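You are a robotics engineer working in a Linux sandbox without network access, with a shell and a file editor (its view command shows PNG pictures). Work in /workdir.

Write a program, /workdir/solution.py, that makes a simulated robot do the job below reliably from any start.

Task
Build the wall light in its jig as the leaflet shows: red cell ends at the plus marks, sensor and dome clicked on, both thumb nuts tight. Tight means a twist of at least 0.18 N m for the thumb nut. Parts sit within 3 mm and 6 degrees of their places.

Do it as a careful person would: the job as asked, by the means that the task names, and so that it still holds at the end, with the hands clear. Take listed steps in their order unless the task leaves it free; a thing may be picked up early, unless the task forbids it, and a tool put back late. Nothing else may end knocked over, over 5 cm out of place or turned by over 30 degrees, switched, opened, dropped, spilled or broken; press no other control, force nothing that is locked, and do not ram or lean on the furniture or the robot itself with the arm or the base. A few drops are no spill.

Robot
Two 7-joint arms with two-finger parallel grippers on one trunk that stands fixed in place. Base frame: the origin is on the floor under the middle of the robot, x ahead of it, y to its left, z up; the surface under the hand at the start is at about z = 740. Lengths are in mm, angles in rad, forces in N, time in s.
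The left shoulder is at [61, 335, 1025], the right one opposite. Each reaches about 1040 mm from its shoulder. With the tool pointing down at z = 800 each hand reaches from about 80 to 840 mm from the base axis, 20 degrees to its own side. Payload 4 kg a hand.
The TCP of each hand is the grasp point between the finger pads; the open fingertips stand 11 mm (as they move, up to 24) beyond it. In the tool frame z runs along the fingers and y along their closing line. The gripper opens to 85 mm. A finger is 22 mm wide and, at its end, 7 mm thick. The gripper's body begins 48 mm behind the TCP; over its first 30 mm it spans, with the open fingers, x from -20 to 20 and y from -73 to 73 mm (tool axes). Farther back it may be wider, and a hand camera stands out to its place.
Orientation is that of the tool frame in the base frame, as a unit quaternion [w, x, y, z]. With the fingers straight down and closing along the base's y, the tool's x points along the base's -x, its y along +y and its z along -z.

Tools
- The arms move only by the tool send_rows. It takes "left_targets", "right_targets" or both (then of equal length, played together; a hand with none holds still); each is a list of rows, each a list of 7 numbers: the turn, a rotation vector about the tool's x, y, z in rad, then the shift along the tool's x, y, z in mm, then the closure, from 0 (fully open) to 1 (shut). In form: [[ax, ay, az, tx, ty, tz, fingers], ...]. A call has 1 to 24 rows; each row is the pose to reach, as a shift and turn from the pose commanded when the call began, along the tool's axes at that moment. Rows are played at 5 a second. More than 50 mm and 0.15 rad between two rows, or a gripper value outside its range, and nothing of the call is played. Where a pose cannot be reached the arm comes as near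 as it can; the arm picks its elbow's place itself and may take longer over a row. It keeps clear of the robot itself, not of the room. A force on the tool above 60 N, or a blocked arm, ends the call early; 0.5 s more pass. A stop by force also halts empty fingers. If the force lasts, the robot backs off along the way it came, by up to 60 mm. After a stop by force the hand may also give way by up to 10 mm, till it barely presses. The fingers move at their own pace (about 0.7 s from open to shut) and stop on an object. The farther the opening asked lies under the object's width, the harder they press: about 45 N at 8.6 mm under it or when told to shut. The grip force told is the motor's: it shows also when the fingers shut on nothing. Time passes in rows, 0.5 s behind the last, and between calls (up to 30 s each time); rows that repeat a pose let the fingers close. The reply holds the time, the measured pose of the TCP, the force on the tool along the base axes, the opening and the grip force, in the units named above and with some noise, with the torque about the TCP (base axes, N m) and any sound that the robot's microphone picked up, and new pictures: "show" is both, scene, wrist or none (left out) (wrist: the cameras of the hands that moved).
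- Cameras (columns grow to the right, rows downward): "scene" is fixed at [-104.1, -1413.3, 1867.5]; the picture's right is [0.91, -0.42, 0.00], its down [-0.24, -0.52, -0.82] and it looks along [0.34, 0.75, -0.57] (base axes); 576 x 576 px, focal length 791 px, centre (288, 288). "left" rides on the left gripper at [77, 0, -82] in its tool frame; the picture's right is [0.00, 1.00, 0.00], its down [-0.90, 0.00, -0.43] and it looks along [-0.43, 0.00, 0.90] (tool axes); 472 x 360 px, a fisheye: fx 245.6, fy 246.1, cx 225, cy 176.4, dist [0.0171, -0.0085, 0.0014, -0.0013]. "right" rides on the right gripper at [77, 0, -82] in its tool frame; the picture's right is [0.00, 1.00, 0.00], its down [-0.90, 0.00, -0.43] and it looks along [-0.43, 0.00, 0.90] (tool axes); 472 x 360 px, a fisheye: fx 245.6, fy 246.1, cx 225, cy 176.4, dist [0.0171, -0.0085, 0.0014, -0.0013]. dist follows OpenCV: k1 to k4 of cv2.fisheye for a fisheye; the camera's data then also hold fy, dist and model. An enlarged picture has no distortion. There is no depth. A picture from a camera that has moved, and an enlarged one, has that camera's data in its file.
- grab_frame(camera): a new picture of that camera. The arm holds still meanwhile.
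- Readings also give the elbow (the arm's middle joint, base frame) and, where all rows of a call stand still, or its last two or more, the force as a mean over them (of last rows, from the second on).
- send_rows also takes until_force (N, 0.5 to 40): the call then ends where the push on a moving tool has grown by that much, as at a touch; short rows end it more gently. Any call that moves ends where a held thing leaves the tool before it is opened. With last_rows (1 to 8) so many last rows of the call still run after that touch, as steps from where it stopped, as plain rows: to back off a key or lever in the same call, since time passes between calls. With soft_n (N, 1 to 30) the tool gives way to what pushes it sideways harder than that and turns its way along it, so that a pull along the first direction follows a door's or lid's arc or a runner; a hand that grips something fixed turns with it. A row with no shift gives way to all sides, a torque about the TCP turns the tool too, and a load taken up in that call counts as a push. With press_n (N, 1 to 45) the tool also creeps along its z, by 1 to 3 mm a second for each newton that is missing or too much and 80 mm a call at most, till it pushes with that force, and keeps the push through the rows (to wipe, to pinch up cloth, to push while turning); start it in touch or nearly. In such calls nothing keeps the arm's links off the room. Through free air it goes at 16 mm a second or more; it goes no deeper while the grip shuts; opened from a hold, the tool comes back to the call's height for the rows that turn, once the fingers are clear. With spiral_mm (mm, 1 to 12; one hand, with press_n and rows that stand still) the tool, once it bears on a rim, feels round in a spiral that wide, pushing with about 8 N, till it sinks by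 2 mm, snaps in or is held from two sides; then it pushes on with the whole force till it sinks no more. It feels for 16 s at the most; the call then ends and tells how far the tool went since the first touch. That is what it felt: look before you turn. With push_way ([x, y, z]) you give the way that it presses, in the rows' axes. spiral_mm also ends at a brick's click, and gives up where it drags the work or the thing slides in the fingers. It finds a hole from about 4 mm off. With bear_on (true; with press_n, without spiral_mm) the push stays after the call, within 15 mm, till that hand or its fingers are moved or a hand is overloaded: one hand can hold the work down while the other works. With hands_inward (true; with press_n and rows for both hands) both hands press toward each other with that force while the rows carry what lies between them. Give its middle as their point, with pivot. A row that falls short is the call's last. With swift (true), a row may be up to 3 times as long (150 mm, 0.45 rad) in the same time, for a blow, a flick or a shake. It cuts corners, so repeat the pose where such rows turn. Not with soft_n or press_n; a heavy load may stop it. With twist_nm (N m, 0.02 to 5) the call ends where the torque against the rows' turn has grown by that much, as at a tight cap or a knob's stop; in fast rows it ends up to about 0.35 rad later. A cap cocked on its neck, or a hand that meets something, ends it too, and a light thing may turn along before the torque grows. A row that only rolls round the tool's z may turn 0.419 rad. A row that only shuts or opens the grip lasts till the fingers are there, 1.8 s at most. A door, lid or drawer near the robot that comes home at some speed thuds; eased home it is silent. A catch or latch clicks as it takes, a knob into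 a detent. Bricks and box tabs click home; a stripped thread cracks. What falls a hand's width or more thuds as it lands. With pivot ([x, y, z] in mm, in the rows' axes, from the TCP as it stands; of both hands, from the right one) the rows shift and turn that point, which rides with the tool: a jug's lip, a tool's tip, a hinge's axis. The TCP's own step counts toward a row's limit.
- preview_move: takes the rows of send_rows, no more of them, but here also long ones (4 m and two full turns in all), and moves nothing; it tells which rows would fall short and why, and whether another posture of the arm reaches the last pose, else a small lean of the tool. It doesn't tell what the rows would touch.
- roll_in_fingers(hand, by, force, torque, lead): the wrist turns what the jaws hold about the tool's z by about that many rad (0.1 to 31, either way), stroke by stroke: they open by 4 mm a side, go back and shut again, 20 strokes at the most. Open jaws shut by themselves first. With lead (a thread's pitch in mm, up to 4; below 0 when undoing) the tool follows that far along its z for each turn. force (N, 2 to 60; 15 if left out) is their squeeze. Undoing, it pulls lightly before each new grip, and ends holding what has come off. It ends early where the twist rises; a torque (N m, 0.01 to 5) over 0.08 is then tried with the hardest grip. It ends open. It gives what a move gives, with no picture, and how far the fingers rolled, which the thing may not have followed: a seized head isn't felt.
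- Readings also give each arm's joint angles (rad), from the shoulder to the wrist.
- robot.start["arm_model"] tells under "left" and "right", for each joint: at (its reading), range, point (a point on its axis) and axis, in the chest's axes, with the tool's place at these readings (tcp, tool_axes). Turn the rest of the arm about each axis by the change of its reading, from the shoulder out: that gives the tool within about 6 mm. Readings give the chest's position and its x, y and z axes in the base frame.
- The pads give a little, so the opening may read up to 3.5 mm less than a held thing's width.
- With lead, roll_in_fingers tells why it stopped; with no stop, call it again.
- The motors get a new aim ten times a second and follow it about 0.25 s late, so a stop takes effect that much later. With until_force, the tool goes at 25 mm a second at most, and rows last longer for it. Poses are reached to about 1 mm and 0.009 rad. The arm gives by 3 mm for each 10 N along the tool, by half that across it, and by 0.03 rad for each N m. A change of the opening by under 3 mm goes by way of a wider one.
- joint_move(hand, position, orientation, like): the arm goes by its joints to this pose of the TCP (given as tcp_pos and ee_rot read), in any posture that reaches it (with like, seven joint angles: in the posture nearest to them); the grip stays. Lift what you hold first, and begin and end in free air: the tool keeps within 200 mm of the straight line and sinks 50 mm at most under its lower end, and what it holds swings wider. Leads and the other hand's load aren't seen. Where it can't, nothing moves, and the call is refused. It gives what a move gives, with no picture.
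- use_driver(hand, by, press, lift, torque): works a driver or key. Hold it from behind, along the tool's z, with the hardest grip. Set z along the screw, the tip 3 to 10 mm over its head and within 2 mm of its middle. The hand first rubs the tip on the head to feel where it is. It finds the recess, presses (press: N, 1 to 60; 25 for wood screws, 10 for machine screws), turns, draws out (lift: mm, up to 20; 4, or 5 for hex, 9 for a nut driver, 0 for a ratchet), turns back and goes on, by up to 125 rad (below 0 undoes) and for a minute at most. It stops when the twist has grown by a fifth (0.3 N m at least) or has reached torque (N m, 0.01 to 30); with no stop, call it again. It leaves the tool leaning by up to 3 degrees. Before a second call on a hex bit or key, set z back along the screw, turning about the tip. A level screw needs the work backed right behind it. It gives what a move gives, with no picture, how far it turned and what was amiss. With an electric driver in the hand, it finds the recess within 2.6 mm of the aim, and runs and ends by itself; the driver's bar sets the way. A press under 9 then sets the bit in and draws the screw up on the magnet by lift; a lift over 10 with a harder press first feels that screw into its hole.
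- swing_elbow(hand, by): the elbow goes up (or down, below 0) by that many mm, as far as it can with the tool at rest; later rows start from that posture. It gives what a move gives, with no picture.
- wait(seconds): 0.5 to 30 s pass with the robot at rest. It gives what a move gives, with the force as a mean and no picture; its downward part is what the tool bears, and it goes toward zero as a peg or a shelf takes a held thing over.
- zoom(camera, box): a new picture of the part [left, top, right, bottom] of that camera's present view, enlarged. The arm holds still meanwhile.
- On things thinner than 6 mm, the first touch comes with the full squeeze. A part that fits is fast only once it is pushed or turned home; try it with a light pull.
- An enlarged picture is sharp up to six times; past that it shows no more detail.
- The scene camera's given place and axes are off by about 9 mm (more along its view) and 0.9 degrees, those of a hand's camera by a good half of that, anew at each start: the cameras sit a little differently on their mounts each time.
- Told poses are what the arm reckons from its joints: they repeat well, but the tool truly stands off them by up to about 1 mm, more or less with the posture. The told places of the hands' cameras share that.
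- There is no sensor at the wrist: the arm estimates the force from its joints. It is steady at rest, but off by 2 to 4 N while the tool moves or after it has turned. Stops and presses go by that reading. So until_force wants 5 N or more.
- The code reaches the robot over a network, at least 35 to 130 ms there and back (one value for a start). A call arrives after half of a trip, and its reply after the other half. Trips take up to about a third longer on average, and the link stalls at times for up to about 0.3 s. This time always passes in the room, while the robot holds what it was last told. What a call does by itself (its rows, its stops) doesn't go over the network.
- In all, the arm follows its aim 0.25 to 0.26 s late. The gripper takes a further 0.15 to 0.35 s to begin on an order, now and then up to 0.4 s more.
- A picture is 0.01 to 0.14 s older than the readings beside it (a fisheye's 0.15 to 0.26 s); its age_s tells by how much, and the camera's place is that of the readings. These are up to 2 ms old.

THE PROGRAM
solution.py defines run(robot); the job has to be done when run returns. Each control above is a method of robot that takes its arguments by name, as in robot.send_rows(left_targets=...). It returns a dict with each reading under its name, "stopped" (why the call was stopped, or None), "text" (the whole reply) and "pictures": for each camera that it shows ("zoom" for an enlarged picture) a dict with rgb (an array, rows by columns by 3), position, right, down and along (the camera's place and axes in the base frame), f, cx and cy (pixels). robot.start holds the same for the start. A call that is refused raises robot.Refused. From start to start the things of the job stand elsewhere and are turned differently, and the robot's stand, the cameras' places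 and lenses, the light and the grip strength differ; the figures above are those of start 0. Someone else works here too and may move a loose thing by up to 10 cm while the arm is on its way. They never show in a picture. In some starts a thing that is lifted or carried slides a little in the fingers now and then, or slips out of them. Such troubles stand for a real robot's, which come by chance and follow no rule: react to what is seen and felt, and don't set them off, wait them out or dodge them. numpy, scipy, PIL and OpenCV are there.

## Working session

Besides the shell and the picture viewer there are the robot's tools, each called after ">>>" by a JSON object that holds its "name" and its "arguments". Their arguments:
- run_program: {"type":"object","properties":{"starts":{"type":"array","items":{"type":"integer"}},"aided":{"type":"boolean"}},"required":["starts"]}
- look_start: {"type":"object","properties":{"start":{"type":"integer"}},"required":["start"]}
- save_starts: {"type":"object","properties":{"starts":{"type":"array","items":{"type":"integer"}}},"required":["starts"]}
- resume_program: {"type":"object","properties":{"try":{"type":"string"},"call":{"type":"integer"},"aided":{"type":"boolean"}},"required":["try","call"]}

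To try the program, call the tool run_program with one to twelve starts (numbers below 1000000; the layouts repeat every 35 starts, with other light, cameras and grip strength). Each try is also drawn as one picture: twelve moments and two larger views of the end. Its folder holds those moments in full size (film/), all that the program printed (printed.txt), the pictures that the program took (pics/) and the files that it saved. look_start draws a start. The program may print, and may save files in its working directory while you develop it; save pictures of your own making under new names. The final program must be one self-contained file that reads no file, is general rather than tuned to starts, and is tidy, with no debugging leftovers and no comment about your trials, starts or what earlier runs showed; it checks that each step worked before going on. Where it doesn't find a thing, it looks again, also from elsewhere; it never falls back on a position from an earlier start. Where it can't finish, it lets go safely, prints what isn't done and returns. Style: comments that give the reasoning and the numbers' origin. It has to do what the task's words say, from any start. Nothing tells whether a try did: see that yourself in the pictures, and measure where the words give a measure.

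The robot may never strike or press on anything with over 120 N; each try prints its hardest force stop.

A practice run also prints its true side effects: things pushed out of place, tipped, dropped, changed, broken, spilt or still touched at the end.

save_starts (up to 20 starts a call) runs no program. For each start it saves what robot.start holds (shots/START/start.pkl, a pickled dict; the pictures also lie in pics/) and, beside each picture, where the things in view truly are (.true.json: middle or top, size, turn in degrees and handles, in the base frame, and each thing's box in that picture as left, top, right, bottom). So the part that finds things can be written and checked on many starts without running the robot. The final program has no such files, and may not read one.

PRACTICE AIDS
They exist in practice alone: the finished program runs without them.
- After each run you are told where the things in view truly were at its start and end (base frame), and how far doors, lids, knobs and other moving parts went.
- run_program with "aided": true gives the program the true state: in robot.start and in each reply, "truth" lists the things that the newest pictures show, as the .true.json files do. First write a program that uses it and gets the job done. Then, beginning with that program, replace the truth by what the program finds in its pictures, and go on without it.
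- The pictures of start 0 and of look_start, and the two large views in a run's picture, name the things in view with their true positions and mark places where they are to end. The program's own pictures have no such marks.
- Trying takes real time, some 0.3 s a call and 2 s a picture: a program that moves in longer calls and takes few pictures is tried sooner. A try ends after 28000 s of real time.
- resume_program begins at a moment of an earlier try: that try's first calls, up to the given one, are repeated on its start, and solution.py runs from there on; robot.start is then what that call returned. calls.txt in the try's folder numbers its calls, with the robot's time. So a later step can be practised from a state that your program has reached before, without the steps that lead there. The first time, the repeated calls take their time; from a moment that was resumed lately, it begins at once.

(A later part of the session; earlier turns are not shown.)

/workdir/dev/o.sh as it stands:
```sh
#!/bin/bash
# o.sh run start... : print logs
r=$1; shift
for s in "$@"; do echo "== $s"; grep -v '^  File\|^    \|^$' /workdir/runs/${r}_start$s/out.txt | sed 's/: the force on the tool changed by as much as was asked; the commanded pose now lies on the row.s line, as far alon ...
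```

>>> {"name": "run_program", "arguments": {"starts": [100,101,102,103,104,105,106,107,108,109,110,111]}}

```text
start 100: the program ran to its end; ended at 929 s after 353 calls; force stops 0; side effects: none; picture: runs/050_start100/film.png
truly, at the start (base frame, mm): back case middle [645.0, 214.0, 771.0], turned -90.0 degrees; light hood middle [624.0, -102.0, 761.0], turned -89.0 degrees; lamp strip middle [715.0, 140.0, 755.0], turned -90.0 degrees; lithium cell middle [457.0, 429.0, 749.0], turned -141.0 degrees; lithium cell middle [393.0, 304.0, 749.0], turned 30.0 degrees; lithium cell middle [434.0, 143.0, 749.0], turned -40.0 degrees; driver board middle [670.0, 457.0, 749.0], turned -114.0 degrees; reflector cup middle [373.0, -313.0, 748.0], turned 115.0 degrees; reflector cup middle [411.0, -97.0, 748.0], turned -112.0 degrees; reflector cup middle [441.0, -332.0, 748.0], turned 32.0 degrees; reflector cup middle [569.0, -317.0, 748.0], turned 41.0 degrees; reflector cup middle [320.0, -148.0, 748.0], turned -78.0 degrees; reflector cup middle [469.0, -219.0, 748.0], turned -81.0 degrees; triple lens middle [435.0, 42.0, 745.0], turned 83.0 degrees; triple lens middle [820.0, -267.0, 745.0], turned 54.0 degrees; sensor block middle [794.0, 404.0, 749.0], turned -123.0 degrees
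truly, at the end (base frame, mm): back case middle [533.0, 40.0, 777.0], turned -90.0 degrees; light hood middle [533.0, 40.0, 779.0], turned -90.0 degrees; lamp strip middle [533.0, 40.0, 774.0], turned -90.0 degrees; lithium cell middle [533.0, 53.0, 759.0], turned -90.0 degrees; lithium cell middle [533.0, 122.0, 759.0], turned -90.0 degrees; lithium cell middle [532.0, -15.0, 759.0], turned -90.0 degrees; driver board middle [533.0, -65.0, 759.0], turned -90.0 degrees; triple lens middle [533.0, 105.0, 786.0], turned 89.0 degrees; triple lens middle [533.0, -25.0, 786.0], turned 90.0 degrees; sensor block middle [533.0, 40.0, 782.0], turned -90.0 degrees; thumb nut middle [534.0, 167.0, 803.0], turned -129.0 degrees; thumb nut middle [532.0, -87.0, 803.0], turned -124.0 degrees; plug block middle [593.0, -570.0, 750.0], turned -90.0 degrees; lower shell middle [513.0, -641.0, 751.0], turned -90.0 degrees; torch battery middle [598.0, -640.0, 752.0], turned -90.0 degrees

start 101: the program ran to its end; ended at 1025 s after 368 calls; force stops 0; side effects: none; picture: runs/050_start101/film.png
truly, at the start (base frame, mm): back case middle [695.0, 248.0, 771.0], turned -92.0 degrees; light hood middle [676.0, -61.0, 761.0], turned -93.0 degrees; lamp strip middle [770.0, 176.0, 755.0], turned -92.0 degrees; lithium cell middle [653.0, 388.0, 749.0], turned -70.0 degrees; lithium cell middle [422.0, 331.0, 749.0], turned 59.0 degrees; lithium cell middle [504.0, 246.0, 749.0], turned 74.0 degrees; driver board middle [390.0, 408.0, 749.0], turned -33.0 degrees; reflector cup middle [634.0, -256.0, 748.0], turned -113.0 degrees; reflector cup middle [594.0, -131.0, 748.0], turned -62.0 degrees; reflector cup middle [370.0, -208.0, 748.0], turned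 132.0 degrees; reflector cup middle [425.0, 31.0, 748.0], turned -75.0 degrees; reflector cup middle [774.0, -211.0, 748.0], turned -165.0 degrees; reflector cup middle [488.0, 76.0, 748.0], turned -8.0 degrees; triple lens middle [768.0, -128.0, 745.0], turned -92.0 degrees; triple lens middle [567.0, -226.0, 745.0], turned 83.0 degrees; sensor block middle [868.0, 349.0, 749.0], turned 113.0 degrees
truly, at the end (base frame, mm): back case middle [583.0, 90.0, 777.0], turned -90.0 degrees; light hood middle [582.0, 90.0, 779.0], turned -90.0 degrees; lamp strip middle [582.0, 91.0, 774.0], turned -90.0 degrees; reflector cup middle [582.0, 57.0, 781.0], turned -53.0 degrees; reflector cup middle [582.0, 125.0, 781.0], turned -62.0 degrees; reflector cup middle [582.0, 27.0, 781.0], turned 132.0 degrees; reflector cup middle [582.0, 156.0, 781.0], turned -107.0 degrees; reflector cup middle [582.0, -4.0, 781.0], turned -104.0 degrees; reflector cup middle [582.0, 187.0, 781.0], turned -45.0 degrees; triple lens middle [583.0, 27.0, 786.0], turned -90.0 degrees; triple lens middle [583.0, 157.0, 786.0], turned 90.0 degrees; sensor block middle [582.0, 91.0, 782.0], turned -180.0 degrees; sensor dome middle [582.0, 90.0, 805.0], turned -3.0 degrees; thumb nut middle [583.0, -37.0, 803.0], turned -124.0 degrees; thumb nut middle [582.0, 217.0, 803.0], turned 111.0 degrees; lower shell middle [563.0, -591.0, 751.0], turned -90.0 degrees

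start 102: the program ran to its end; ended at 936 s after 330 calls; force stops 0; side effects: none; picture: runs/050_start102/film.png
truly, at the start (base frame, mm): back case middle [632.0, 202.0, 771.0], turned -84.0 degrees; light hood middle [643.0, -140.0, 761.0], turned -90.0 degrees; lamp strip middle [715.0, 140.0, 755.0], turned -90.0 degrees; lithium cell middle [466.0, 418.0, 749.0], turned -146.0 degrees; lithium cell middle [472.0, 311.0, 753.0], turned -94.0 degrees; lithium cell middle [375.0, 140.0, 749.0], turned -75.0 degrees; driver board middle [454.0, 162.0, 749.0], turned 17.0 degrees; reflector cup middle [422.0, -1.0, 748.0], turned -18.0 degrees; reflector cup middle [416.0, -217.0, 748.0], turned 142.0 degrees; reflector cup middle [342.0, -194.0, 748.0], turned -127.0 degrees; reflector cup middle [436.0, 71.0, 748.0], turned 157.0 degrees; reflector cup middle [571.0, -244.0, 748.0], turned 34.0 degrees; reflector cup middle [721.0, -315.0, 748.0], turned -18.0 degrees; triple lens middle [714.0, -93.0, 745.0], turned -89.0 degrees; triple lens middle [650.0, -366.0, 745.0], turned -3.0 degrees; sensor block middle [792.0, 303.0, 749.0], turned -25.0 degrees
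truly, at the end (base frame, mm): back case middle [532.0, 41.0, 777.0], turned -90.0 degrees; light hood middle [532.0, 41.0, 779.0], turned -90.0 degrees; triple lens middle [533.0, -24.0, 786.0], turned -90.0 degrees; triple lens middle [534.0, 106.0, 786.0], turned 90.0 degrees; sensor dome middle [532.0, 41.0, 805.0], turned 64.0 degrees; thumb nut middle [533.0, -86.0, 803.0], turned 66.0 degrees; thumb nut middle [532.0, 168.0, 803.0], turned 6.0 degrees; plug block middle [593.0, -570.0, 750.0], turned -90.0 degrees; lower shell middle [513.0, -641.0, 751.0], turned -90.0 degrees; torch battery middle [598.0, -640.0, 752.0], turned -90.0 degrees

start 103: the program ran to its end; ended at 816 s after 265 calls; force stops 0; side effects: none; picture: runs/050_start103/film.png
truly, at the start (base frame, mm): back case middle [635.0, 206.0, 771.0], turned -86.0 degrees; light hood middle [644.0, -150.0, 761.0], turned -91.0 degrees; lamp strip middle [715.0, 140.0, 755.0], turned -90.0 degrees; lithium cell middle [531.0, 510.0, 749.0], turned 49.0 degrees; lithium cell middle [590.0, 333.0, 749.0], turned -86.0 degrees; lithium cell middle [508.0, 266.0, 753.0], turned 0.0 degrees; driver board middle [351.0, 260.0, 749.0], turned -169.0 degrees; reflector cup middle [417.0, -47.0, 748.0], turned -129.0 degrees; reflector cup middle [422.0, -361.0, 748.0], turned -141.0 degrees; reflector cup middle [402.0, 69.0, 748.0], turned 46.0 degrees; reflector cup middle [499.0, -299.0, 748.0], turned -74.0 degrees; reflector cup middle [853.0, -299.0, 748.0], turned 159.0 degrees; reflector cup middle [397.0, -159.0, 748.0], turned -94.0 degrees; triple lens middle [713.0, -123.0, 745.0], turned -82.0 degrees; triple lens middle [309.0, -219.0, 745.0], turned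 -154.0 degrees; sensor block middle [752.0, 313.0, 749.0], turned -90.0 degrees
truly, at the end (base frame, mm): back case middle [532.0, 40.0, 777.0], turned -90.0 degrees; light hood middle [533.0, 40.0, 779.0], turned -90.0 degrees; lamp strip middle [533.0, 40.0, 774.0], turned -90.0 degrees; lithium cell middle [532.0, 123.0, 759.0], turned -90.0 degrees; lithium cell middle [532.0, -15.0, 759.0], turned -90.0 degrees; lithium cell middle [533.0, 54.0, 759.0], turned -90.0 degrees; driver board middle [533.0, -65.0, 759.0], turned 90.0 degrees; reflector cup middle [532.0, 136.0, 781.0], turned 47.0 degrees; triple lens middle [532.0, 105.0, 786.0], turned -90.0 degrees; triple lens middle [533.0, -25.0, 786.0], turned -90.0 degrees; sensor block middle [533.0, 40.0, 782.0], turned -90.0 degrees; sensor dome middle [533.0, 40.0, 805.0], turned -150.0 degrees; thumb nut middle [532.0, 167.0, 803.0], turned 52.0 degrees; thumb nut middle [533.0, -87.0, 803.0], turned 48.0 degrees; plug block middle [593.0, -570.0, 750.0], turned -90.0 degrees; lower shell middle [513.0, -641.0, 751.0], turned -90.0 degrees

start 104: the program ran to its end; ended at 981 s after 373 calls; force stops 0; side effects: none; picture: runs/050_start104/film.png
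truly, at the start (base frame, mm): back case middle [696.0, 221.0, 771.0], turned -88.0 degrees; light hood middle [694.0, -144.0, 761.0], turned -91.0 degrees; lamp strip middle [765.0, 140.0, 755.0], turned -90.0 degrees; lithium cell middle [601.0, 370.0, 753.0], turned -160.0 degrees; lithium cell middle [558.0, 314.0, 753.0], turned 0.0 degrees; lithium cell middle [604.0, 222.0, 749.0], turned 170.0 degrees; driver board middle [831.0, 384.0, 749.0], turned 97.0 degrees; reflector cup middle [769.0, -227.0, 748.0], turned 123.0 degrees; reflector cup middle [367.0, -70.0, 748.0], turned 19.0 degrees; reflector cup middle [475.0, -240.0, 748.0], turned -70.0 degrees; reflector cup middle [586.0, -360.0, 748.0], turned -54.0 degrees; reflector cup middle [507.0, -28.0, 748.0], turned 117.0 degrees; reflector cup middle [453.0, -319.0, 748.0], turned 91.0 degrees; triple lens middle [774.0, -108.0, 745.0], turned -106.0 degrees; triple lens middle [588.0, -183.0, 745.0], turned 74.0 degrees; sensor block middle [686.0, 526.0, 749.0], turned 10.0 degrees
truly, at the end (base frame, mm): back case middle [583.0, 40.0, 777.0], turned -90.0 degrees; light hood middle [583.0, 40.0, 779.0], turned -90.0 degrees; lamp strip middle [582.0, 39.0, 774.0], turned -90.0 degrees; lithium cell middle [582.0, 53.0, 759.0], turned -90.0 degrees; lithium cell middle [582.0, 122.0, 759.0], turned -90.0 degrees; reflector cup middle [581.0, 135.0, 781.0], turned -177.0 degrees; reflector cup middle [582.0, 74.0, 781.0], turned 21.0 degrees; reflector cup middle [582.0, 105.0, 781.0], turned 57.0 degrees; triple lens middle [581.0, 105.0, 786.0], turned -89.0 degrees; triple lens middle [584.0, -26.0, 786.0], turned 90.0 degrees; sensor dome middle [583.0, 40.0, 805.0], turned -89.0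 degrees; thumb nut middle [582.0, 167.0, 803.0], turned 15.0 degrees; thumb nut middle [583.0, -87.0, 803.0], turned -122.0 degrees; lower shell middle [563.0, -641.0, 751.0], turned -90.0 degrees; plug block middle [643.0, -570.0, 750.0], turned -90.0 degrees; torch battery middle [648.0, -640.0, 752.0], turned -90.0 degrees

start 105: the program ran to its end; ended at 878 s after 290 calls; force stops 0; side effects: none; picture: runs/050_start105/film.png
truly, at the start (base frame, mm): back case middle [540.0, 354.0, 771.0], turned -172.0 degrees; light hood middle [621.0, -162.0, 761.0], turned 94.0 degrees; lamp strip middle [715.0, 40.0, 755.0], turned -90.0 degrees; lithium cell middle [448.0, 264.0, 752.0], turned -6.0 degrees; lithium cell middle [335.0, 121.0, 749.0], turned -101.0 degrees; lithium cell middle [502.0, 125.0, 749.0], turned -23.0 degrees; driver board middle [428.0, 71.0, 749.0], turned -73.0 degrees; reflector cup middle [381.0, -140.0, 748.0], turned -136.0 degrees; reflector cup middle [406.0, -336.0, 748.0], turned -172.0 degrees; reflector cup middle [444.0, -424.0, 748.0], turned 35.0 degrees; reflector cup middle [377.0, -77.0, 748.0], turned -151.0 degrees; reflector cup middle [453.0, -118.0, 748.0], turned -147.0 degrees; reflector cup middle [306.0, -114.0, 748.0], turned -46.0 degrees; triple lens middle [714.0, -196.0, 745.0], turned -86.0 degrees; triple lens middle [849.0, -365.0, 745.0], turned 91.0 degrees; sensor block middle [627.0, 102.0, 749.0], turned -118.0 degrees
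truly, at the end (base frame, mm): back case middle [533.0, -60.0, 777.0], turned -90.0 degrees; light hood middle [533.0, -60.0, 779.0], turned 90.0 degrees; lamp strip middle [533.0, -60.0, 774.0], turned -90.0 degrees; lithium cell middle [533.0, -47.0, 759.0], turned -90.0 degrees; lithium cell middle [533.0, -116.0, 759.0], turned -90.0 degrees; lithium cell middle [532.0, 22.0, 759.0], turned -90.0 degrees; driver board middle [533.0, -165.0, 759.0], turned -90.0 degrees; reflector cup middle [533.0, -26.0, 781.0], turned -150.0 degrees; reflector cup middle [533.0, 5.0, 781.0], turned -117.0 degrees; triple lens middle [534.0, 5.0, 786.0], turned -90.0 degrees; triple lens middle [534.0, -124.0, 786.0], turned 91.0 degrees; sensor block middle [533.0, -60.0, 782.0], turned -89.0 degrees; thumb nut middle [533.0, -187.0, 803.0], turned -64.0 degrees; plug block middle [593.0, -670.0, 750.0], turned -90.0 degrees; lower shell middle [513.0, -741.0, 751.0], turned -90.0 degrees; torch battery middle [598.0, -740.0, 752.0], turned -90.0 degrees

start 106: the program ran to its end; ended at 896 s after 294 calls; force stops 0; side effects: none; picture: runs/050_start106/film.png
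truly, at the start (base frame, mm): back case middle [629.0, 338.0, 771.0], turned -87.0 degrees; light hood middle [637.0, -39.0, 761.0], turned -95.0 degrees; lamp strip middle [715.0, 240.0, 755.0], turned -90.0 degrees; lithium cell middle [385.0, 444.0, 749.0], turned 107.0 degrees; lithium cell middle [316.0, 258.0, 749.0], turned 172.0 degrees; lithium cell middle [345.0, 336.0, 749.0], turned 9.0 degrees; driver board middle [439.0, 260.0, 749.0], turned 152.0 degrees; reflector cup middle [568.0, -259.0, 748.0], turned -174.0 degrees; reflector cup middle [457.0, 44.0, 748.0], turned -90.0 degrees; reflector cup middle [555.0, -106.0, 748.0], turned 55.0 degrees; reflector cup middle [777.0, -156.0, 748.0], turned -5.0 degrees; reflector cup middle [391.0, -318.0, 748.0], turned 175.0 degrees; reflector cup middle [325.0, -84.0, 748.0], turned -124.0 degrees; triple lens middle [862.0, -145.0, 745.0], turned 156.0 degrees; triple lens middle [486.0, -108.0, 745.0], turned -91.0 degrees; sensor block middle [771.0, 440.0, 749.0], turned -108.0 degrees
truly, at the end (base frame, mm): back case middle [533.0, 141.0, 777.0], turned -90.0 degrees; light hood middle [533.0, 141.0, 779.0], turned -90.0 degrees; lamp strip middle [534.0, 140.0, 774.0], turned -90.0 degrees; reflector cup middle [534.0, 45.0, 781.0], turned -46.0 degrees; triple lens middle [534.0, 206.0, 786.0], turned -90.0 degrees; triple lens middle [535.0, 76.0, 786.0], turned -90.0 degrees; sensor dome middle [533.0, 141.0, 805.0], turned 118.0 degrees; thumb nut middle [534.0, 14.0, 803.0], turned 108.0 degrees; thumb nut middle [533.0, 268.0, 803.0], turned 50.0 degrees; lower shell middle [513.0, -541.0, 751.0], turned -90.0 degrees; plug block middle [593.0, -470.0, 750.0], turned -90.0 degrees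; torch battery middle [598.0, -540.0, 752.0], turned -90.0 degrees; lamp board middle [653.0, -720.0, 758.0], turned -90.0 degrees

start 107: the program ran to its end; ended at 897 s after 310 calls; force stops 0; side effects: none; picture: runs/050_start107/film.png
truly, at the start (base frame, mm): back case middle [633.0, 255.0, 771.0], turned -90.0 degrees; light hood middle [617.0, -85.0, 761.0], turned -102.0 degrees; lamp strip middle [715.0, 190.0, 755.0], turned -90.0 degrees; lithium cell middle [461.0, 507.0, 749.0], turned 149.0 degrees; lithium cell middle [508.0, 364.0, 753.0], turned 0.0 degrees; lithium cell middle [554.0, 288.0, 749.0], turned -168.0 degrees; driver board middle [710.0, 444.0, 749.0], turned 32.0 degrees; reflector cup middle [511.0, -366.0, 748.0], turned -137.0 degrees; reflector cup middle [820.0, -248.0, 748.0], turned 15.0 degrees; reflector cup middle [436.0, -269.0, 748.0], turned -107.0 degrees; reflector cup middle [501.0, -314.0, 748.0], turned 105.0 degrees; reflector cup middle [732.0, -220.0, 748.0], turned 120.0 degrees; reflector cup middle [678.0, -382.0, 748.0], turned -138.0 degrees; triple lens middle [731.0, -54.0, 745.0], turned 103.0 degrees; triple lens middle [365.0, -99.0, 745.0], turned -63.0 degrees; sensor block middle [663.0, 427.0, 749.0], turned 75.0 degrees
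truly, at the end (base frame, mm): back case middle [533.0, 90.0, 777.0], turned -90.0 degrees; light hood middle [534.0, 90.0, 779.0], turned -90.0 degrees; lamp strip middle [534.0, 89.0, 774.0], turned -90.0 degrees; lithium cell middle [533.0, 103.0, 759.0], turned -90.0 degrees; lithium cell middle [534.0, 172.0, 759.0], turned -90.0 degrees; reflector cup middle [534.0, 154.0, 781.0], turned -107.0 degrees; triple lens middle [534.0, 154.0, 786.0], turned 90.0 degrees; triple lens middle [534.0, 24.0, 786.0], turned -89.0 degrees; sensor dome middle [534.0, 90.0, 805.0], turned -131.0 degrees; thumb nut middle [533.0, -37.0, 803.0], turned 102.0 degrees; thumb nut middle [534.0, 217.0, 803.0], turned -173.0 degrees; lower shell middle [513.0, -591.0, 751.0], turned -90.0 degrees; plug block middle [593.0, -520.0, 750.0], turned -90.0 degrees; torch battery middle [598.0, -590.0, 752.0], turned -90.0 degrees

start 108: the program ran to its end; ended at 991 s after 352 calls; force stops 0; side effects: none; picture: runs/050_start108/film.png
truly, at the start (base frame, mm): back case middle [688.0, 304.0, 771.0], turned -89.0 degrees; light hood middle [683.0, -25.0, 761.0], turned -90.0 degrees; lamp strip middle [765.0, 240.0, 755.0], turned -90.0 degrees; lithium cell middle [591.0, 550.0, 749.0], turned -10.0 degrees; lithium cell middle [394.0, 284.0, 749.0], turned -121.0 degrees; lithium cell middle [504.0, 209.0, 749.0], turned -86.0 degrees; driver board middle [775.0, 564.0, 749.0], turned 156.0 degrees; reflector cup middle [331.0, -200.0, 748.0], turned -149.0 degrees; reflector cup middle [758.0, -26.0, 748.0], turned 31.0 degrees; reflector cup middle [618.0, -155.0, 748.0], turned -30.0 degrees; reflector cup middle [451.0, 119.0, 748.0],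 turned -64.0 degrees; reflector cup middle [742.0, -105.0, 748.0], turned -19.0 degrees; reflector cup middle [507.0, 67.0, 748.0], turned 46.0 degrees; triple lens middle [501.0, -123.0, 745.0], turned -166.0 degrees; triple lens middle [493.0, -302.0, 745.0], turned -21.0 degrees; sensor block middle [489.0, 558.0, 749.0], turned 92.0 degrees
truly, at the end (base frame, mm): back case middle [582.0, 140.0, 777.0], turned -90.0 degrees; light hood middle [583.0, 140.0, 779.0], turned -90.0 degrees; lamp strip middle [582.0, 140.0, 774.0], turned -90.0 degrees; lithium cell middle [583.0, 84.0, 759.0], turned -90.0 degrees; lithium cell middle [583.0, 222.0, 759.0], turned -90.0 degrees; lithium cell middle [582.0, 153.0, 759.0], turned -90.0 degrees; driver board middle [582.0, 35.0, 759.0], turned 90.0 degrees; reflector cup middle [582.0, 236.0, 781.0], turned -64.0 degrees; reflector cup middle [582.0, 205.0, 781.0], turned -1.0 degrees; triple lens middle [581.0, 205.0, 786.0], turned -90.0 degrees; triple lens middle [583.0, 76.0, 786.0], turned -90.0 degrees; sensor dome middle [583.0, 140.0, 805.0], turned 21.0 degrees; thumb nut middle [582.0, 267.0, 803.0], turned -141.0 degrees; thumb nut middle [583.0, 13.0, 803.0], turned -143.0 degrees; lower shell middle [563.0, -541.0, 751.0], turned -90.0 degrees; plug block middle [643.0, -470.0, 750.0], turned -90.0 degrees

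start 109: the program ran to its end; ended at 847 s after 290 calls; force stops 0; side effects: none; picture: runs/050_start109/film.png
truly, at the start (base frame, mm): back case middle [690.0, 186.0, 771.0], turned -86.0 degrees; light hood middle [694.0, -146.0, 761.0], turned -88.0 degrees; lamp strip middle [765.0, 90.0, 755.0], turned -90.0 degrees; lithium cell middle [440.0, 298.0, 749.0], turned 176.0 degrees; lithium cell middle [558.0, 264.0, 753.0], turned 0.0 degrees; lithium cell middle [366.0, 147.0, 749.0], turned 54.0 degrees; driver board middle [770.0, 304.0, 749.0], turned 51.0 degrees; reflector cup middle [480.0, -2.0, 748.0], turned 171.0 degrees; reflector cup middle [655.0, -342.0, 748.0], turned 43.0 degrees; reflector cup middle [651.0, -479.0, 748.0], turned -178.0 degrees; reflector cup middle [507.0, -91.0, 748.0], turned 94.0 degrees; reflector cup middle [803.0, -328.0, 748.0], turned -79.0 degrees; reflector cup middle [502.0, -232.0, 748.0], turned 158.0 degrees; triple lens middle [764.0, -181.0, 745.0], turned -86.0 degrees; triple lens middle [725.0, -366.0, 745.0], turned -66.0 degrees; sensor block middle [469.0, 410.0, 749.0], turned 155.0 degrees
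truly, at the end (base frame, mm): back case middle [583.0, -10.0, 777.0], turned -90.0 degrees; light hood middle [584.0, -11.0, 779.0], turned -90.0 degrees; lamp strip middle [584.0, -10.0, 774.0], turned -90.0 degrees; lithium cell middle [583.0, 3.0, 759.0], turned -90.0 degrees; lithium cell middle [584.0, -66.0, 759.0], turned -90.0 degrees; lithium cell middle [584.0, 73.0, 759.0], turned -90.0 degrees; driver board middle [584.0, -115.0, 759.0], turned -90.0 degrees; reflector cup middle [584.0, 86.0, 781.0], turned 171.0 degrees; reflector cup middle [584.0, 55.0, 781.0], turned 153.0 degrees; triple lens middle [584.0, -75.0, 786.0], turned -90.0 degrees; triple lens middle [585.0, 55.0, 786.0], turned -90.0 degrees; sensor dome middle [584.0, -11.0, 805.0], turned -161.0 degrees; thumb nut middle [584.0, 117.0, 803.0], turned 5.0 degrees; thumb nut middle [583.0, -137.0, 803.0], turned -142.0 degrees; lower shell middle [563.0, -691.0, 751.0], turned -90.0 degrees; plug block middle [643.0, -620.0, 750.0], turned -90.0 degrees

start 110: the program ran to its end; ended at 830 s after 269 calls; force stops 0; side effects: none; picture: runs/050_start110/film.png
truly, at the start (base frame, mm): back case middle [637.0, 256.0, 771.0], turned -89.0 degrees; light hood middle [633.0, -125.0, 761.0], turned -90.0 degrees; lamp strip middle [712.0, 155.0, 755.0], turned -92.0 degrees; lithium cell middle [409.0, 459.0, 749.0], turned 1.0 degrees; lithium cell middle [542.0, 364.0, 753.0], turned 2.0 degrees; lithium cell middle [508.0, 266.0, 753.0], turned 0.0 degrees; driver board middle [579.0, 244.0, 749.0], turned 6.0 degrees; reflector cup middle [349.0, -30.0, 748.0], turned 61.0 degrees; reflector cup middle [301.0, -159.0, 748.0], turned 54.0 degrees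; reflector cup middle [405.0, -128.0, 748.0], turned 166.0 degrees; reflector cup middle [434.0, 89.0, 748.0], turned -115.0 degrees; reflector cup middle [589.0, -367.0, 748.0], turned 68.0 degrees; reflector cup middle [546.0, -169.0, 748.0], turned 15.0 degrees; triple lens middle [519.0, -235.0, 745.0], turned -18.0 degrees; triple lens middle [710.0, -151.0, 745.0], turned -104.0 degrees; sensor block middle [440.0, 195.0, 749.0], turned -104.0 degrees
truly, at the end (base frame, mm): back case middle [533.0, 41.0, 777.0], turned -90.0 degrees; light hood middle [534.0, 41.0, 779.0], turned -90.0 degrees; lamp strip middle [534.0, 41.0, 774.0], turned -90.0 degrees; lithium cell middle [533.0, 54.0, 759.0], turned -90.0 degrees; lithium cell middle [533.0, 124.0, 759.0], turned -90.0 degrees; lithium cell middle [534.0, -15.0, 759.0], turned -90.0 degrees; reflector cup middle [534.0, 137.0, 781.0], turned -116.0 degrees; triple lens middle [535.0, -25.0, 786.0], turned -89.0 degrees; triple lens middle [535.0, 106.0, 786.0], turned -90.0 degrees; sensor block middle [534.0, 41.0, 782.0], turned -90.0 degrees; sensor dome middle [534.0, 41.0, 805.0], turned -55.0 degrees; thumb nut middle [533.0, 168.0, 803.0], turned -54.0 degrees; thumb nut middle [534.0, -86.0, 803.0], turned -60.0 degrees; plug block middle [593.0, -570.0, 750.0], turned -90.0 degrees; lower shell middle [513.0, -641.0, 751.0], turned -90.0 degrees; torch battery middle [598.0, -640.0, 752.0], turned -90.0 degrees

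start 111: the program ran to its end; ended at 901 s after 308 calls; force stops 0; side effects: none; picture: runs/050_start111/film.png
truly, at the start (base frame, mm): back case middle [632.0, 238.0, 771.0], turned -90.0 degrees; light hood middle [609.0, -127.0, 761.0], turned 88.0 degrees; lamp strip middle [715.0, 140.0, 755.0], turned -90.0 degrees; lithium cell middle [386.0, 278.0, 749.0], turned 106.0 degrees; lithium cell middle [508.0, 314.0, 753.0], turned 0.0 degrees; lithium cell middle [510.0, 214.0, 749.0], turned 0.0 degrees; driver board middle [449.0, 451.0, 749.0], turned 110.0 degrees; reflector cup middle [587.0, -374.0, 748.0], turned -5.0 degrees; reflector cup middle [687.0, -48.0, 748.0], turned 142.0 degrees; reflector cup middle [692.0, -238.0, 748.0], turned -169.0 degrees; reflector cup middle [412.0, -57.0, 748.0], turned 66.0 degrees; reflector cup middle [541.0, -318.0, 748.0], turned -131.0 degrees; reflector cup middle [817.0, -311.0, 748.0], turned 43.0 degrees; triple lens middle [424.0, 79.0, 745.0], turned 83.0 degrees; triple lens middle [689.0, -151.0, 745.0], turned 99.0 degrees; sensor block middle [447.0, 181.0, 749.0], turned 100.0 degrees
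truly, at the end (base frame, mm): back case middle [533.0, 41.0, 777.0], turned -90.0 degrees; light hood middle [534.0, 41.0, 779.0], turned 90.0 degrees; triple lens middle [533.0, 106.0, 786.0], turned 90.0 degrees; triple lens middle [534.0, -24.0, 786.0], turned 91.0 degrees; sensor block middle [534.0, 41.0, 782.0], turned 91.0 degrees; sensor dome middle [534.0, 41.0, 805.0], turned -4.0 degrees; thumb nut middle [533.0, 168.0, 803.0], turned -37.0 degrees; thumb nut middle [534.0, -86.0, 803.0], turned 60.0 degrees; plug block middle [593.0, -570.0, 750.0], turned -90.0 degrees; lower shell middle [513.0, -641.0, 751.0], turned -90.0 degrees; torch battery middle [598.0, -640.0, 752.0], turned -90.0 degrees
```

```bash
cd /workdir/dev; cat s.sh f.sh; ./s.sh 050 | cut -c1-200
```

```text
#!/bin/bash
for d in /workdir/runs/$1_start*; do echo "== ${d##*start}"; grep -E 'PRINT|EXAMINE|PUTDOWN|END|Error|sits=False|ok=False|calls=([5-9]|[1-9][0-9])|FAULT|thud|pop|crack' $d/out.txt | grep -v "> None" | sed 's/  */ /g' | sed 's/; the commanded pose.*//' | cut -c1-${3:-170} | head -${2:-25}; done
#!/bin/bash
for d in /workdir/runs/$1_start*; do echo -n "== ${d##*start}: "; grep -E 'PRINT|EXAMINE|PUTDOWN|END|Error|sits=False|ok=False|FAULT|pop|crack' $d/out.txt | grep -v "injected" | sed -E 's/  */ /g; s/; the commanded pose.*//; s/^\[([0-9]+) [0-9]+\]/\1/; s/.*EXAMINE.*None.*/-/; s/.*EXAMINE.*-> \[.* ([0-9]+)\.[0-9 ]*\] tilt=([0-9]+).*/z\1t\2/; s/.*PUTDOWN.*/PD/; s/ FAULT (.*) [0-9]+\/.* (empty|w=.*)/ *\1/; s/PRINT (Trying again: the )?//; s/Not done.*//; s/reflector |thumb |driver |lamp |back //g; s/ off=.*//; s/real.*//' | cut -c1-70 | head -${2:-70} | tr '\n' ' '; echo; done
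== 100
[237 385] INSERT hood ok=False calls=22
[270 433] INSERT dome ok=False calls=18
[290 457] INSERT dome ok=False calls=18
[290 457] PRINT Trying again: the dome does not go into its seat.
[290 457] PUTDOWN [420. 0. 740.]
[302 474] EXAMINE#0 v93 dome [422. 0. 748.] -> [422.5 0.1 749.4] tilt=0 m=0.93 cpu=3
[351 925] PRINT The wall light is built.
[353 929] END real 2158 cpu 41
== 101
[116 192] INSERT sensor ok=False calls=22
[140 223] INSERT sensor ok=False calls=22
[140 223] PRINT Trying again: the sensor does not go into its seat.
[140 223] PUTDOWN [470. -40. 740.]
[152 243] EXAMINE#0 v46 sensor [470. -37. 748.] -> [471.1 -37. 748.7] tilt=0 m=1.66 cpu=8
[258 434] PRINT Trying again: the lens left the fingers on the way.
[266 445] EXAMINE#1 v84 lens [ 736. -108. 748.] -> [ 736.1 -109. 745.2] tilt=0 m=1.46 cpu=10
[294 500] INSERT hood ok=True calls=6
[315 537] PUTDOWN [470. 0. 740.]
[342 779] PUTDOWN [470. 0. 740.]
[366 1021] PRINT The wall light is built.
[368 1025] END real 2232 cpu 60
== 102
[62 112] PRINT Trying again: the fingers closed to 24 mm where the cell was.
[70 124] EXAMINE#0 v31 cell [472. 310. 749.] -> [472.7 310.4 754.3] tilt=1 m=1.17 cpu=3
[78 143] PRINT Trying again: the fingers closed to 23 mm where the cell was.
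[86 154] EXAMINE#1 v35 cell [474. 311. 749.] -> [473.7 310.5 754.5] tilt=0 m=1.17 cpu=3
[90 170] PRINT Trying again: the fingers closed to 23 mm where the cell was.
[98 181] EXAMINE#2 v39 cell [474. 311. 749.] -> [474. 310.1 754.4] tilt=0 m=1.14 cpu=3
[296 697] PRINT Trying again: the thumb nut does not show in the hand as it should.
[296 697] PUTDOWN [420. 0. 740.]
[308 715] EXAMINE#3 v107 thumb nut [419. 1. 748.] -> [418.5 -0.1 747.5] tilt=0 m=1.10 cpu=3
[328 929] PRINT The wall light is built.
[330 936] END real 1990 cpu 53
== 103
[263 812] PRINT The wall light is built.
[265 816] END real 1744 cpu 36
== 104
[25 47] PUTDOWN [430. 10. 740.]
[76 139] INSERT cell ok=True calls=8
[110 187] INSERT cell ok=False calls=22
[134 214] INSERT cell ok=False calls=22
[134 214] PRINT Trying again: the cell does not go into its seat.
[134 214] PUTDOWN [420. 20. 740.]
[146 235] EXAMINE#0 v38 cell [416. 23. 749.] -> [416.4 22.4 749.1] tilt=0 m=1.23 cpu=3
[179 287] INSERT lamp strip ok=True calls=6
[371 978] PRINT The wall light is built.
[373 981] END real 1977 cpu 46
== 105
[24 50] PRINT Trying again: the driver board is not where it was seen.
[32 63] EXAMINE#0 v19 driver board [420. 136. 749.] -> [419.1 135.6 749. ] tilt=0 m=1.58 cpu=18
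[283 868] PRINT The wall light is built.
[290 878] END real 1872 cpu 63
== 106
[270 666] PUTDOWN [420. 0. 740.]
[293 892] PRINT The wall light is built.
[294 896] END real 1811 cpu 40
== 107
[253 429] INSERT dome ok=True calls=12
[279 656] PUTDOWN [420. 0. 740.]
[305 889] PRINT The wall light is built.
[310 897] END real 1984 cpu 34
== 108
[39 71] PRINT Trying again: the cell left the fingers on the way.
[47 82] EXAMINE#0 v24 cell [503. 199. 748.] -> [502.7 196.5 749.1] tilt=0 m=1.18 cpu=3
[158 269] PRINT Trying again: the reflector cup left the fingers on the way.
[166 279] EXAMINE#1 v64 reflector cup [ 362. -125. 748.] -> [ 363.2 -126.2 748. ] tilt=0 m=0.98 cpu=2
[170 290] PRINT Trying again: the fingers closed to 17 mm where the reflector cup was.
[178 300] EXAMINE#2 v68 reflector cup [380. -47. 748.] -> [380.9 -47.8 748. ] tilt=0 m=0.97 cpu=2
[254 428] PRINT Trying again: the hood left the fingers on the way.
[262 438] EXAMINE#3 v96 hood [680. -26. 760.] -> [679.7 -25.4 760.4] tilt=0 m=1.46 cpu=32
[293 520] PRINT Trying again: the dome left the fingers on the way.
[301 529] EXAMINE#4 v109 dome [733. -13. 748.] -> [733. -12.3 749.4] tilt=0 m=0.95 cpu=2
[350 986] PRINT The wall light is built.
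[352 991] END real 2053 cpu 88
== 109
[26 52] PUTDOWN [390. 0. 740.]
[259 434] INSERT thumb nut ok=True calls=7
[284 838] PRINT The wall light is built.
[290 847] END real 1881 cpu 36
== 110
[85 154] INSERT lamp strip ok=True calls=6
[268 826] PRINT The wall light is built.
[269 830] END real 1733 cpu 37
== 111
[26 51] PRINT Trying again: the driver board left the fingers on the way.
[34 62] EXAMINE#0 v20 driver board [441. 390. 749.] -> [440.6 390.4 749. ] tilt=0 m=1.64 cpu=17
[238 415] SEAT hood shows=True sits=False off=[ 2.86 -0.25 -0.55] [2 1 1]
[300 707] INSERT thumb nut ok=True calls=7
[307 897] PRINT The wall light is built.
[308 901] END real 1912 cpu 62
```

```bash
cd /workdir/dev; cat r.sh; ./r.sh 050 100 205 318 | cut -c1-140 | grep -v "send_rows"
```

```text
#!/bin/bash
./o.sh $1 $2 | awk -F'[][ ]' -v a=$3 -v b=$4 '$2>=a && $2<=b' | grep -v "TOUCH$" | sed 's/; the commanded pose.*//; s/  */ /g; s/reflector //; s/lamp strip/strip/; s/back case/case/; s/thumb //' | cut -c1-190
[206 343] reg v75 err=[ 0.5 -0.4 -0.3] -1 m=0.60
[206 343] carrier d=[ 0.08 -0.01 0. ] [0 0 0] m=0.74
[206 343] fit#76 v75 lens m=0.59 d=[ 0.15 0.22 -0.34] [ 6 4 -15] z=780.1
[206 343] SEAT lens shows=True sits=True off=[ 0.23 0.21 -0.34] [ 6 4 -15]
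[206 343] STEP 15 hood
[207 346] PICK hood [ 624. -101. 760.] tilt=0 right cost=0.8 open=72 lean=[-0. -0. 0.] yaw=91
[208 346] fit#77 v76 hood m=0.75 d=[-0.45 0.03 0.15] [ 0 0 -3] z=740.1
[209 346] fit#78 v76 hood m=0.75 d=[-0.11 -0.18 0.03] [0 0 1] z=740.1
[210 349] lowered err=[ 0.3 0.1 -0.2] [ 2 -2 0] F=[ 0.6 -1.2 1.4]
[212 351] fit#79 v78 hood m=0.70 d=[0.1 0.03 0.14] [-1 -2 3] z=740.1
[212 351] gripped w=54.0 dheld=[-0.12 0.1 0.13] [1 0 0] F=[ 0.7 -0.5 0.8]
[215 354] fit#80 v79 hood m=0.70 d=[0.12 0.03 0. ] [-1 0 -1] z=827.7
[215 354] fit#81 v79 hood m=0.70 d=[ 0.1 -0.16 0.02] [-6 1 0] z=827.7
[215 354] hold d=[0.12 0.03 0. ] [-1 0 -1]
[215 354] reg v80 err=[ 0.6 -0.5 -0.1] -1 m=0.48
[215 354] carrier d=[0.27 0.03 0. ] [0 0 0] m=0.57
[217 360] lowered err=[0.1 0.2 3.2] [10 -1 2] F=[0.9 0.3 3.1]
[219 363] lowered err=[0. 0.7 3.3] [ 9 -2 2] F=[-0.4 0.4 1.1]
[221 366] lowered err=[-0.3 0.2 3. ] [ 7 -4 2] F=[ 0.3 -0.3 1.5]
[223 369] lowered err=[0.3 0.4 3.1] [ 7 -4 1] F=[-0.1 -0.8 1. ]
[225 371] lowered err=[0.1 1.2 3.1] [ 7 -4 1] F=[ 1.1 -0.2 1.3]
[227 373] lowered err=[-0.7 0.8 3. ] [ 7 -1 1] F=[-1.2 0. -0.2]
[229 375] lowered err=[-0.7 0.9 3.2] [ 7 -1 1] F=[-0.9 -0.5 1.3]
[231 378] lowered err=[-0.4 0.8 3.1] [ 7 -4 1] F=[-0.3 1.2 1.3]
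[233 380] lowered err=[-0.6 1. 3.1] [ 7 -1 2] F=[-0.7 -1.2 1.4]
[235 382] lowered err=[-0.2 1.2 3. ] [ 4 -1 0] F=[-0.8 0.6 1.1]
[237 385] fit#82 v81 hood m=0.65 d=[ 0.64 -0.03 -2.5 ] [0 3 1] z=845.6
[237 385] fit#83 v81 hood m=0.65 d=[ 0.59 -0.03 -2.58] [0 4 1] z=845.5
[237 385] hold d=[ 1.23 -0. -1.7 ] [0 3 1]
[237 385] INSERT hood ok=False calls=22
[240 388] fit#84 v82 hood m=0.72 d=[-0.76 -0.01 -1.05] [0 1 0] z=826.5
[240 388] fit#85 v82 hood m=0.72 d=[-0.8 -0.2 -1.08] [-6 2 0] z=826.4
[240 388] hold d=[-0.17 0.02 -0.25] [0 1 0]
[240 388] reg v83 err=[ 0.5 0.2 -0.5] -0 m=0.50
[240 388] carrier d=[-0.16 0.04 0. ] [0 0 0] m=0.55
[242 394] lowered err=[-0.4 1.1 1.3] [ 2 -1 -4] F=[-0.1 -0.4 2. ]
[242 394] INSERT hood ok=True calls=2
[245 398] reg v84 err=[ 0.3 -0.7 -0. ] -1 m=0.62
[245 398] carrier d=[0. 0. 0.] [0 0 0] m=0.00
[245 398] fit#86 v84 hood m=0.71 d=[ 1.08 0.15 -0.47] [-2 3 -3] z=757.3
[245 398] SEAT hood shows=True sits=True off=[ 1.08 0.15 -0.47] [-2 3 -3]
[245 398] STEP 16 dome
[246 401] PICK dome [ 630. -351. 749.] tilt=0 right cost=1.8 open=44 lean=[-0. -0. 0.] yaw=90
[247 401] fit#87 v85 dome m=0.85 d=[-0.36 -0.43 0.22] [0 0 0] z=740.2
[248 405] lowered err=[-0.8 0.2 -1.1] [ 4 -1 -3] F=[-0.2 0. -0.7]
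[250 406] fit#88 v86 dome m=0.52 d=[-0.38 -0.26 0.38] [0 0 0] z=740.4
[250 406] gripped w=26.1 dheld=[-1. -0.25 1.12] [1 4 3] F=[ 0. -0.2 -0.5]
[252 412] fit#89 v87 dome m=0.52 d=[ 0.04 0.02 -0.04] [0 0 0] z=818.3
[252 412] fit#90 v87 dome m=0.54 d=[ 0.1 -0.04 0.05] [-15 -1 0] z=818.4
[252 412] hold d=[0.07 0.02 0. ] [0 0 0]
[252 412] reg v87 err=[ 0.8 -0.7 0.1] 0 m=0.60
[252 412] carrier d=[ 0.14 -0. 0.47] [ 2 -3 2] m=0.60
[254 415] lowered err=[-0.2 0.4 0.7] [ 0 -3 0] F=[ 0.5 -1.1 0.6]
[256 418] lowered err=[-0.1 0.4 0.6] [ 0 -3 0] F=[0. 0.8 2. ]
[258 420] lowered err=[0. 0.8 0.5] [ 0 -3 0] F=[ 0.7 -1.8 1.2]
[260 422] lowered err=[0. 1.3 2.6] [ 0 -1 0] F=[ 0.1 -0.9 1.4]
[262 425] lowered err=[0.4 0.3 0.7] [ 0 -3 0] F=[ 0.5 -0.3 0.7]
[264 427] lowered err=[-0.3 -0. 0.5] [ 0 -1 0] F=[-1.2 -0.6 0.5]
[266 430] lowered err=[-0.3 0.5 0.6] [ 0 -1 0] F=[-0.8 0.7 1.8]
[268 432] lowered err=[ 1. -0. 0.6] [ 0 -3 0] F=[-0.3 0.9 1.2]
[270 433] fit#91 v88 dome m=0.54 d=[0.06 0.02 0.28] [0 0 0] z=815.9
[270 433] fit#92 v88 dome m=0.62 d=[0.84 0.16 0.99] [-19 -38 0] z=816.6
[270 433] hold d=[-0.14 0.01 0. ] [0 0 0]
[270 433] INSERT dome ok=False calls=18
[272 435] fit#93 v89 dome m=0.52 d=[ 0.24 -0. 0.37] [0 0 0] z=819.3
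[272 435] fit#94 v89 dome m=0.58 d=[ 0.18 -0.12 0.74] [-25 49 0] z=819.6
[272 435] hold d=[-0.03 -0.02 -0. ] [0 0 0]
[272 435] reg v89 err=[ 0.8 -0.5 0. ] 1 m=0.64
[272 435] carrier d=[-0.09 0. 0. ] [0 0 0] m=0.59
[274 439] lowered err=[0.4 0. 0.5] [ 0 -1 0] F=[0.7 0.6 3.3]
[276 441] lowered err=[0. 0.1 0.7] [ 0 -3 0] F=[-0.1 0. 0.6]
[278 444] lowered err=[0.3 0.5 0.8] [ 0 -3 0] F=[-1.1 0. 1. ]
[280 446] lowered err=[-0.1 0.8 2.8] [ 0 -1 0] F=[-0.1 -0.2 2.3]
[282 449] lowered err=[0.8 0.6 0.6] [-2 -2 0] F=[0. 0.2 1.1]
[284 451] lowered err=[-0.8 -0.3 0.8] [-6 5 1] F=[-2. -2.2 2.8]
[286 453] lowered err=[-0.5 0.9 0.9] [2 8 3] F=[-3. 0.2 0.6]
[288 456] lowered err=[ 1.5 -0.5 0.7] [ 0 -6 3] F=[-0.6 -1.5 1.5]
[290 457] fit#95 v90 dome m=0.54 d=[0.17 0.04 0.29] [0 0 0] z=815.7
[290 457] fit#96 v90 dome m=0.58 d=[ 0.15 -0.1 0.64] [-29 37 0] z=816.0
[290 457] hold d=[-0.04 0.03 0. ] [0 0 0]
[290 457] INSERT dome ok=False calls=18
[290 457] PRINT Trying again: the dome does not go into its seat.
[290 457] PUTDOWN [420. 0. 740.]
[292 463] lowered err=[ 1.3 -0.3 -0. ] [ 1 -5 0] F=[-0.4 -1.4 4.9]
[302 474] EXAMINE#0 v93 dome [422. 0. 748.] -> [422.5 0.1 749.4] tilt=0 m=0.93 cpu=3
[302 474] STEP 16 dome
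[302 474] STEP 16 dome
[305 485] PICK dome [423. 0. 749.] tilt=0 left cost=2.0 open=44 lean=[-0. -0. 0.] yaw=-13
[306 485] fit#97 v94 dome m=0.82 d=[-0.36 -0.06 -0.25] [0 0 0] z=739.7
[307 488] lowered err=[-0.3 0.2 -0. ] [ 4 -2 0] F=[ 2.4 1.7 -0.4]
[309 489] fit#98 v95 dome m=0.53 d=[-0.6 0.06 -0.58] [-2 0 0] z=739.4
[309 489] gripped w=26.1 dheld=[ 0.16 -0.06 0.02] [-6 1 0] F=[ 2.4 1.6 -0.5]
[311 492] fit#99 v96 dome m=0.61 d=[-0.34 0.01 -0.49] [0 0 0] z=818.6
[311 492] fit#100 v96 dome m=0.61 d=[-0.77 0.01 -1.81] [ -2 -52 0] z=817.3
[311 492] hold d=[ 0.05 -0. 0. ] [0 0 0]
[311 492] reg v96 err=[ 0.2 -0.3 -0.1] 0 m=0.57
[311 492] carrier d=[-0.04 -0.03 0. ] [0 0 0] m=0.57
[313 496] lowered err=[ 0.6 -0.1 -0.8] [0 0 2] F=[-2.5 -0.4 7. ]
[313 496] INSERT dome ok=True calls=2
[316 499] reg v97 err=[ 0.1 -0.1 0.1] -0 m=0.57
[316 499] carrier d=[-0.24 -0.08 0. ] [0 0 0] m=0.53
[316 499] fit#101 v97 dome m=0.86 d=[0.51 0.18 0.63] [-2 0 0] z=795.4
[316 499] SEAT dome shows=True sits=True off=[0.37 0.39 0.63] [-2 0 0]
[316 499] STEP 17 nut
[317 502] PICK nut [448. 243. 748.] tilt=0 left cost=0.4 open=43 lean=[-0. -0. 0.] yaw=-15
[318 502] fit#102 v98 nut m=0.57 d=[-0.48 0.52 -0.31] [0 0 0] z=739.7
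```

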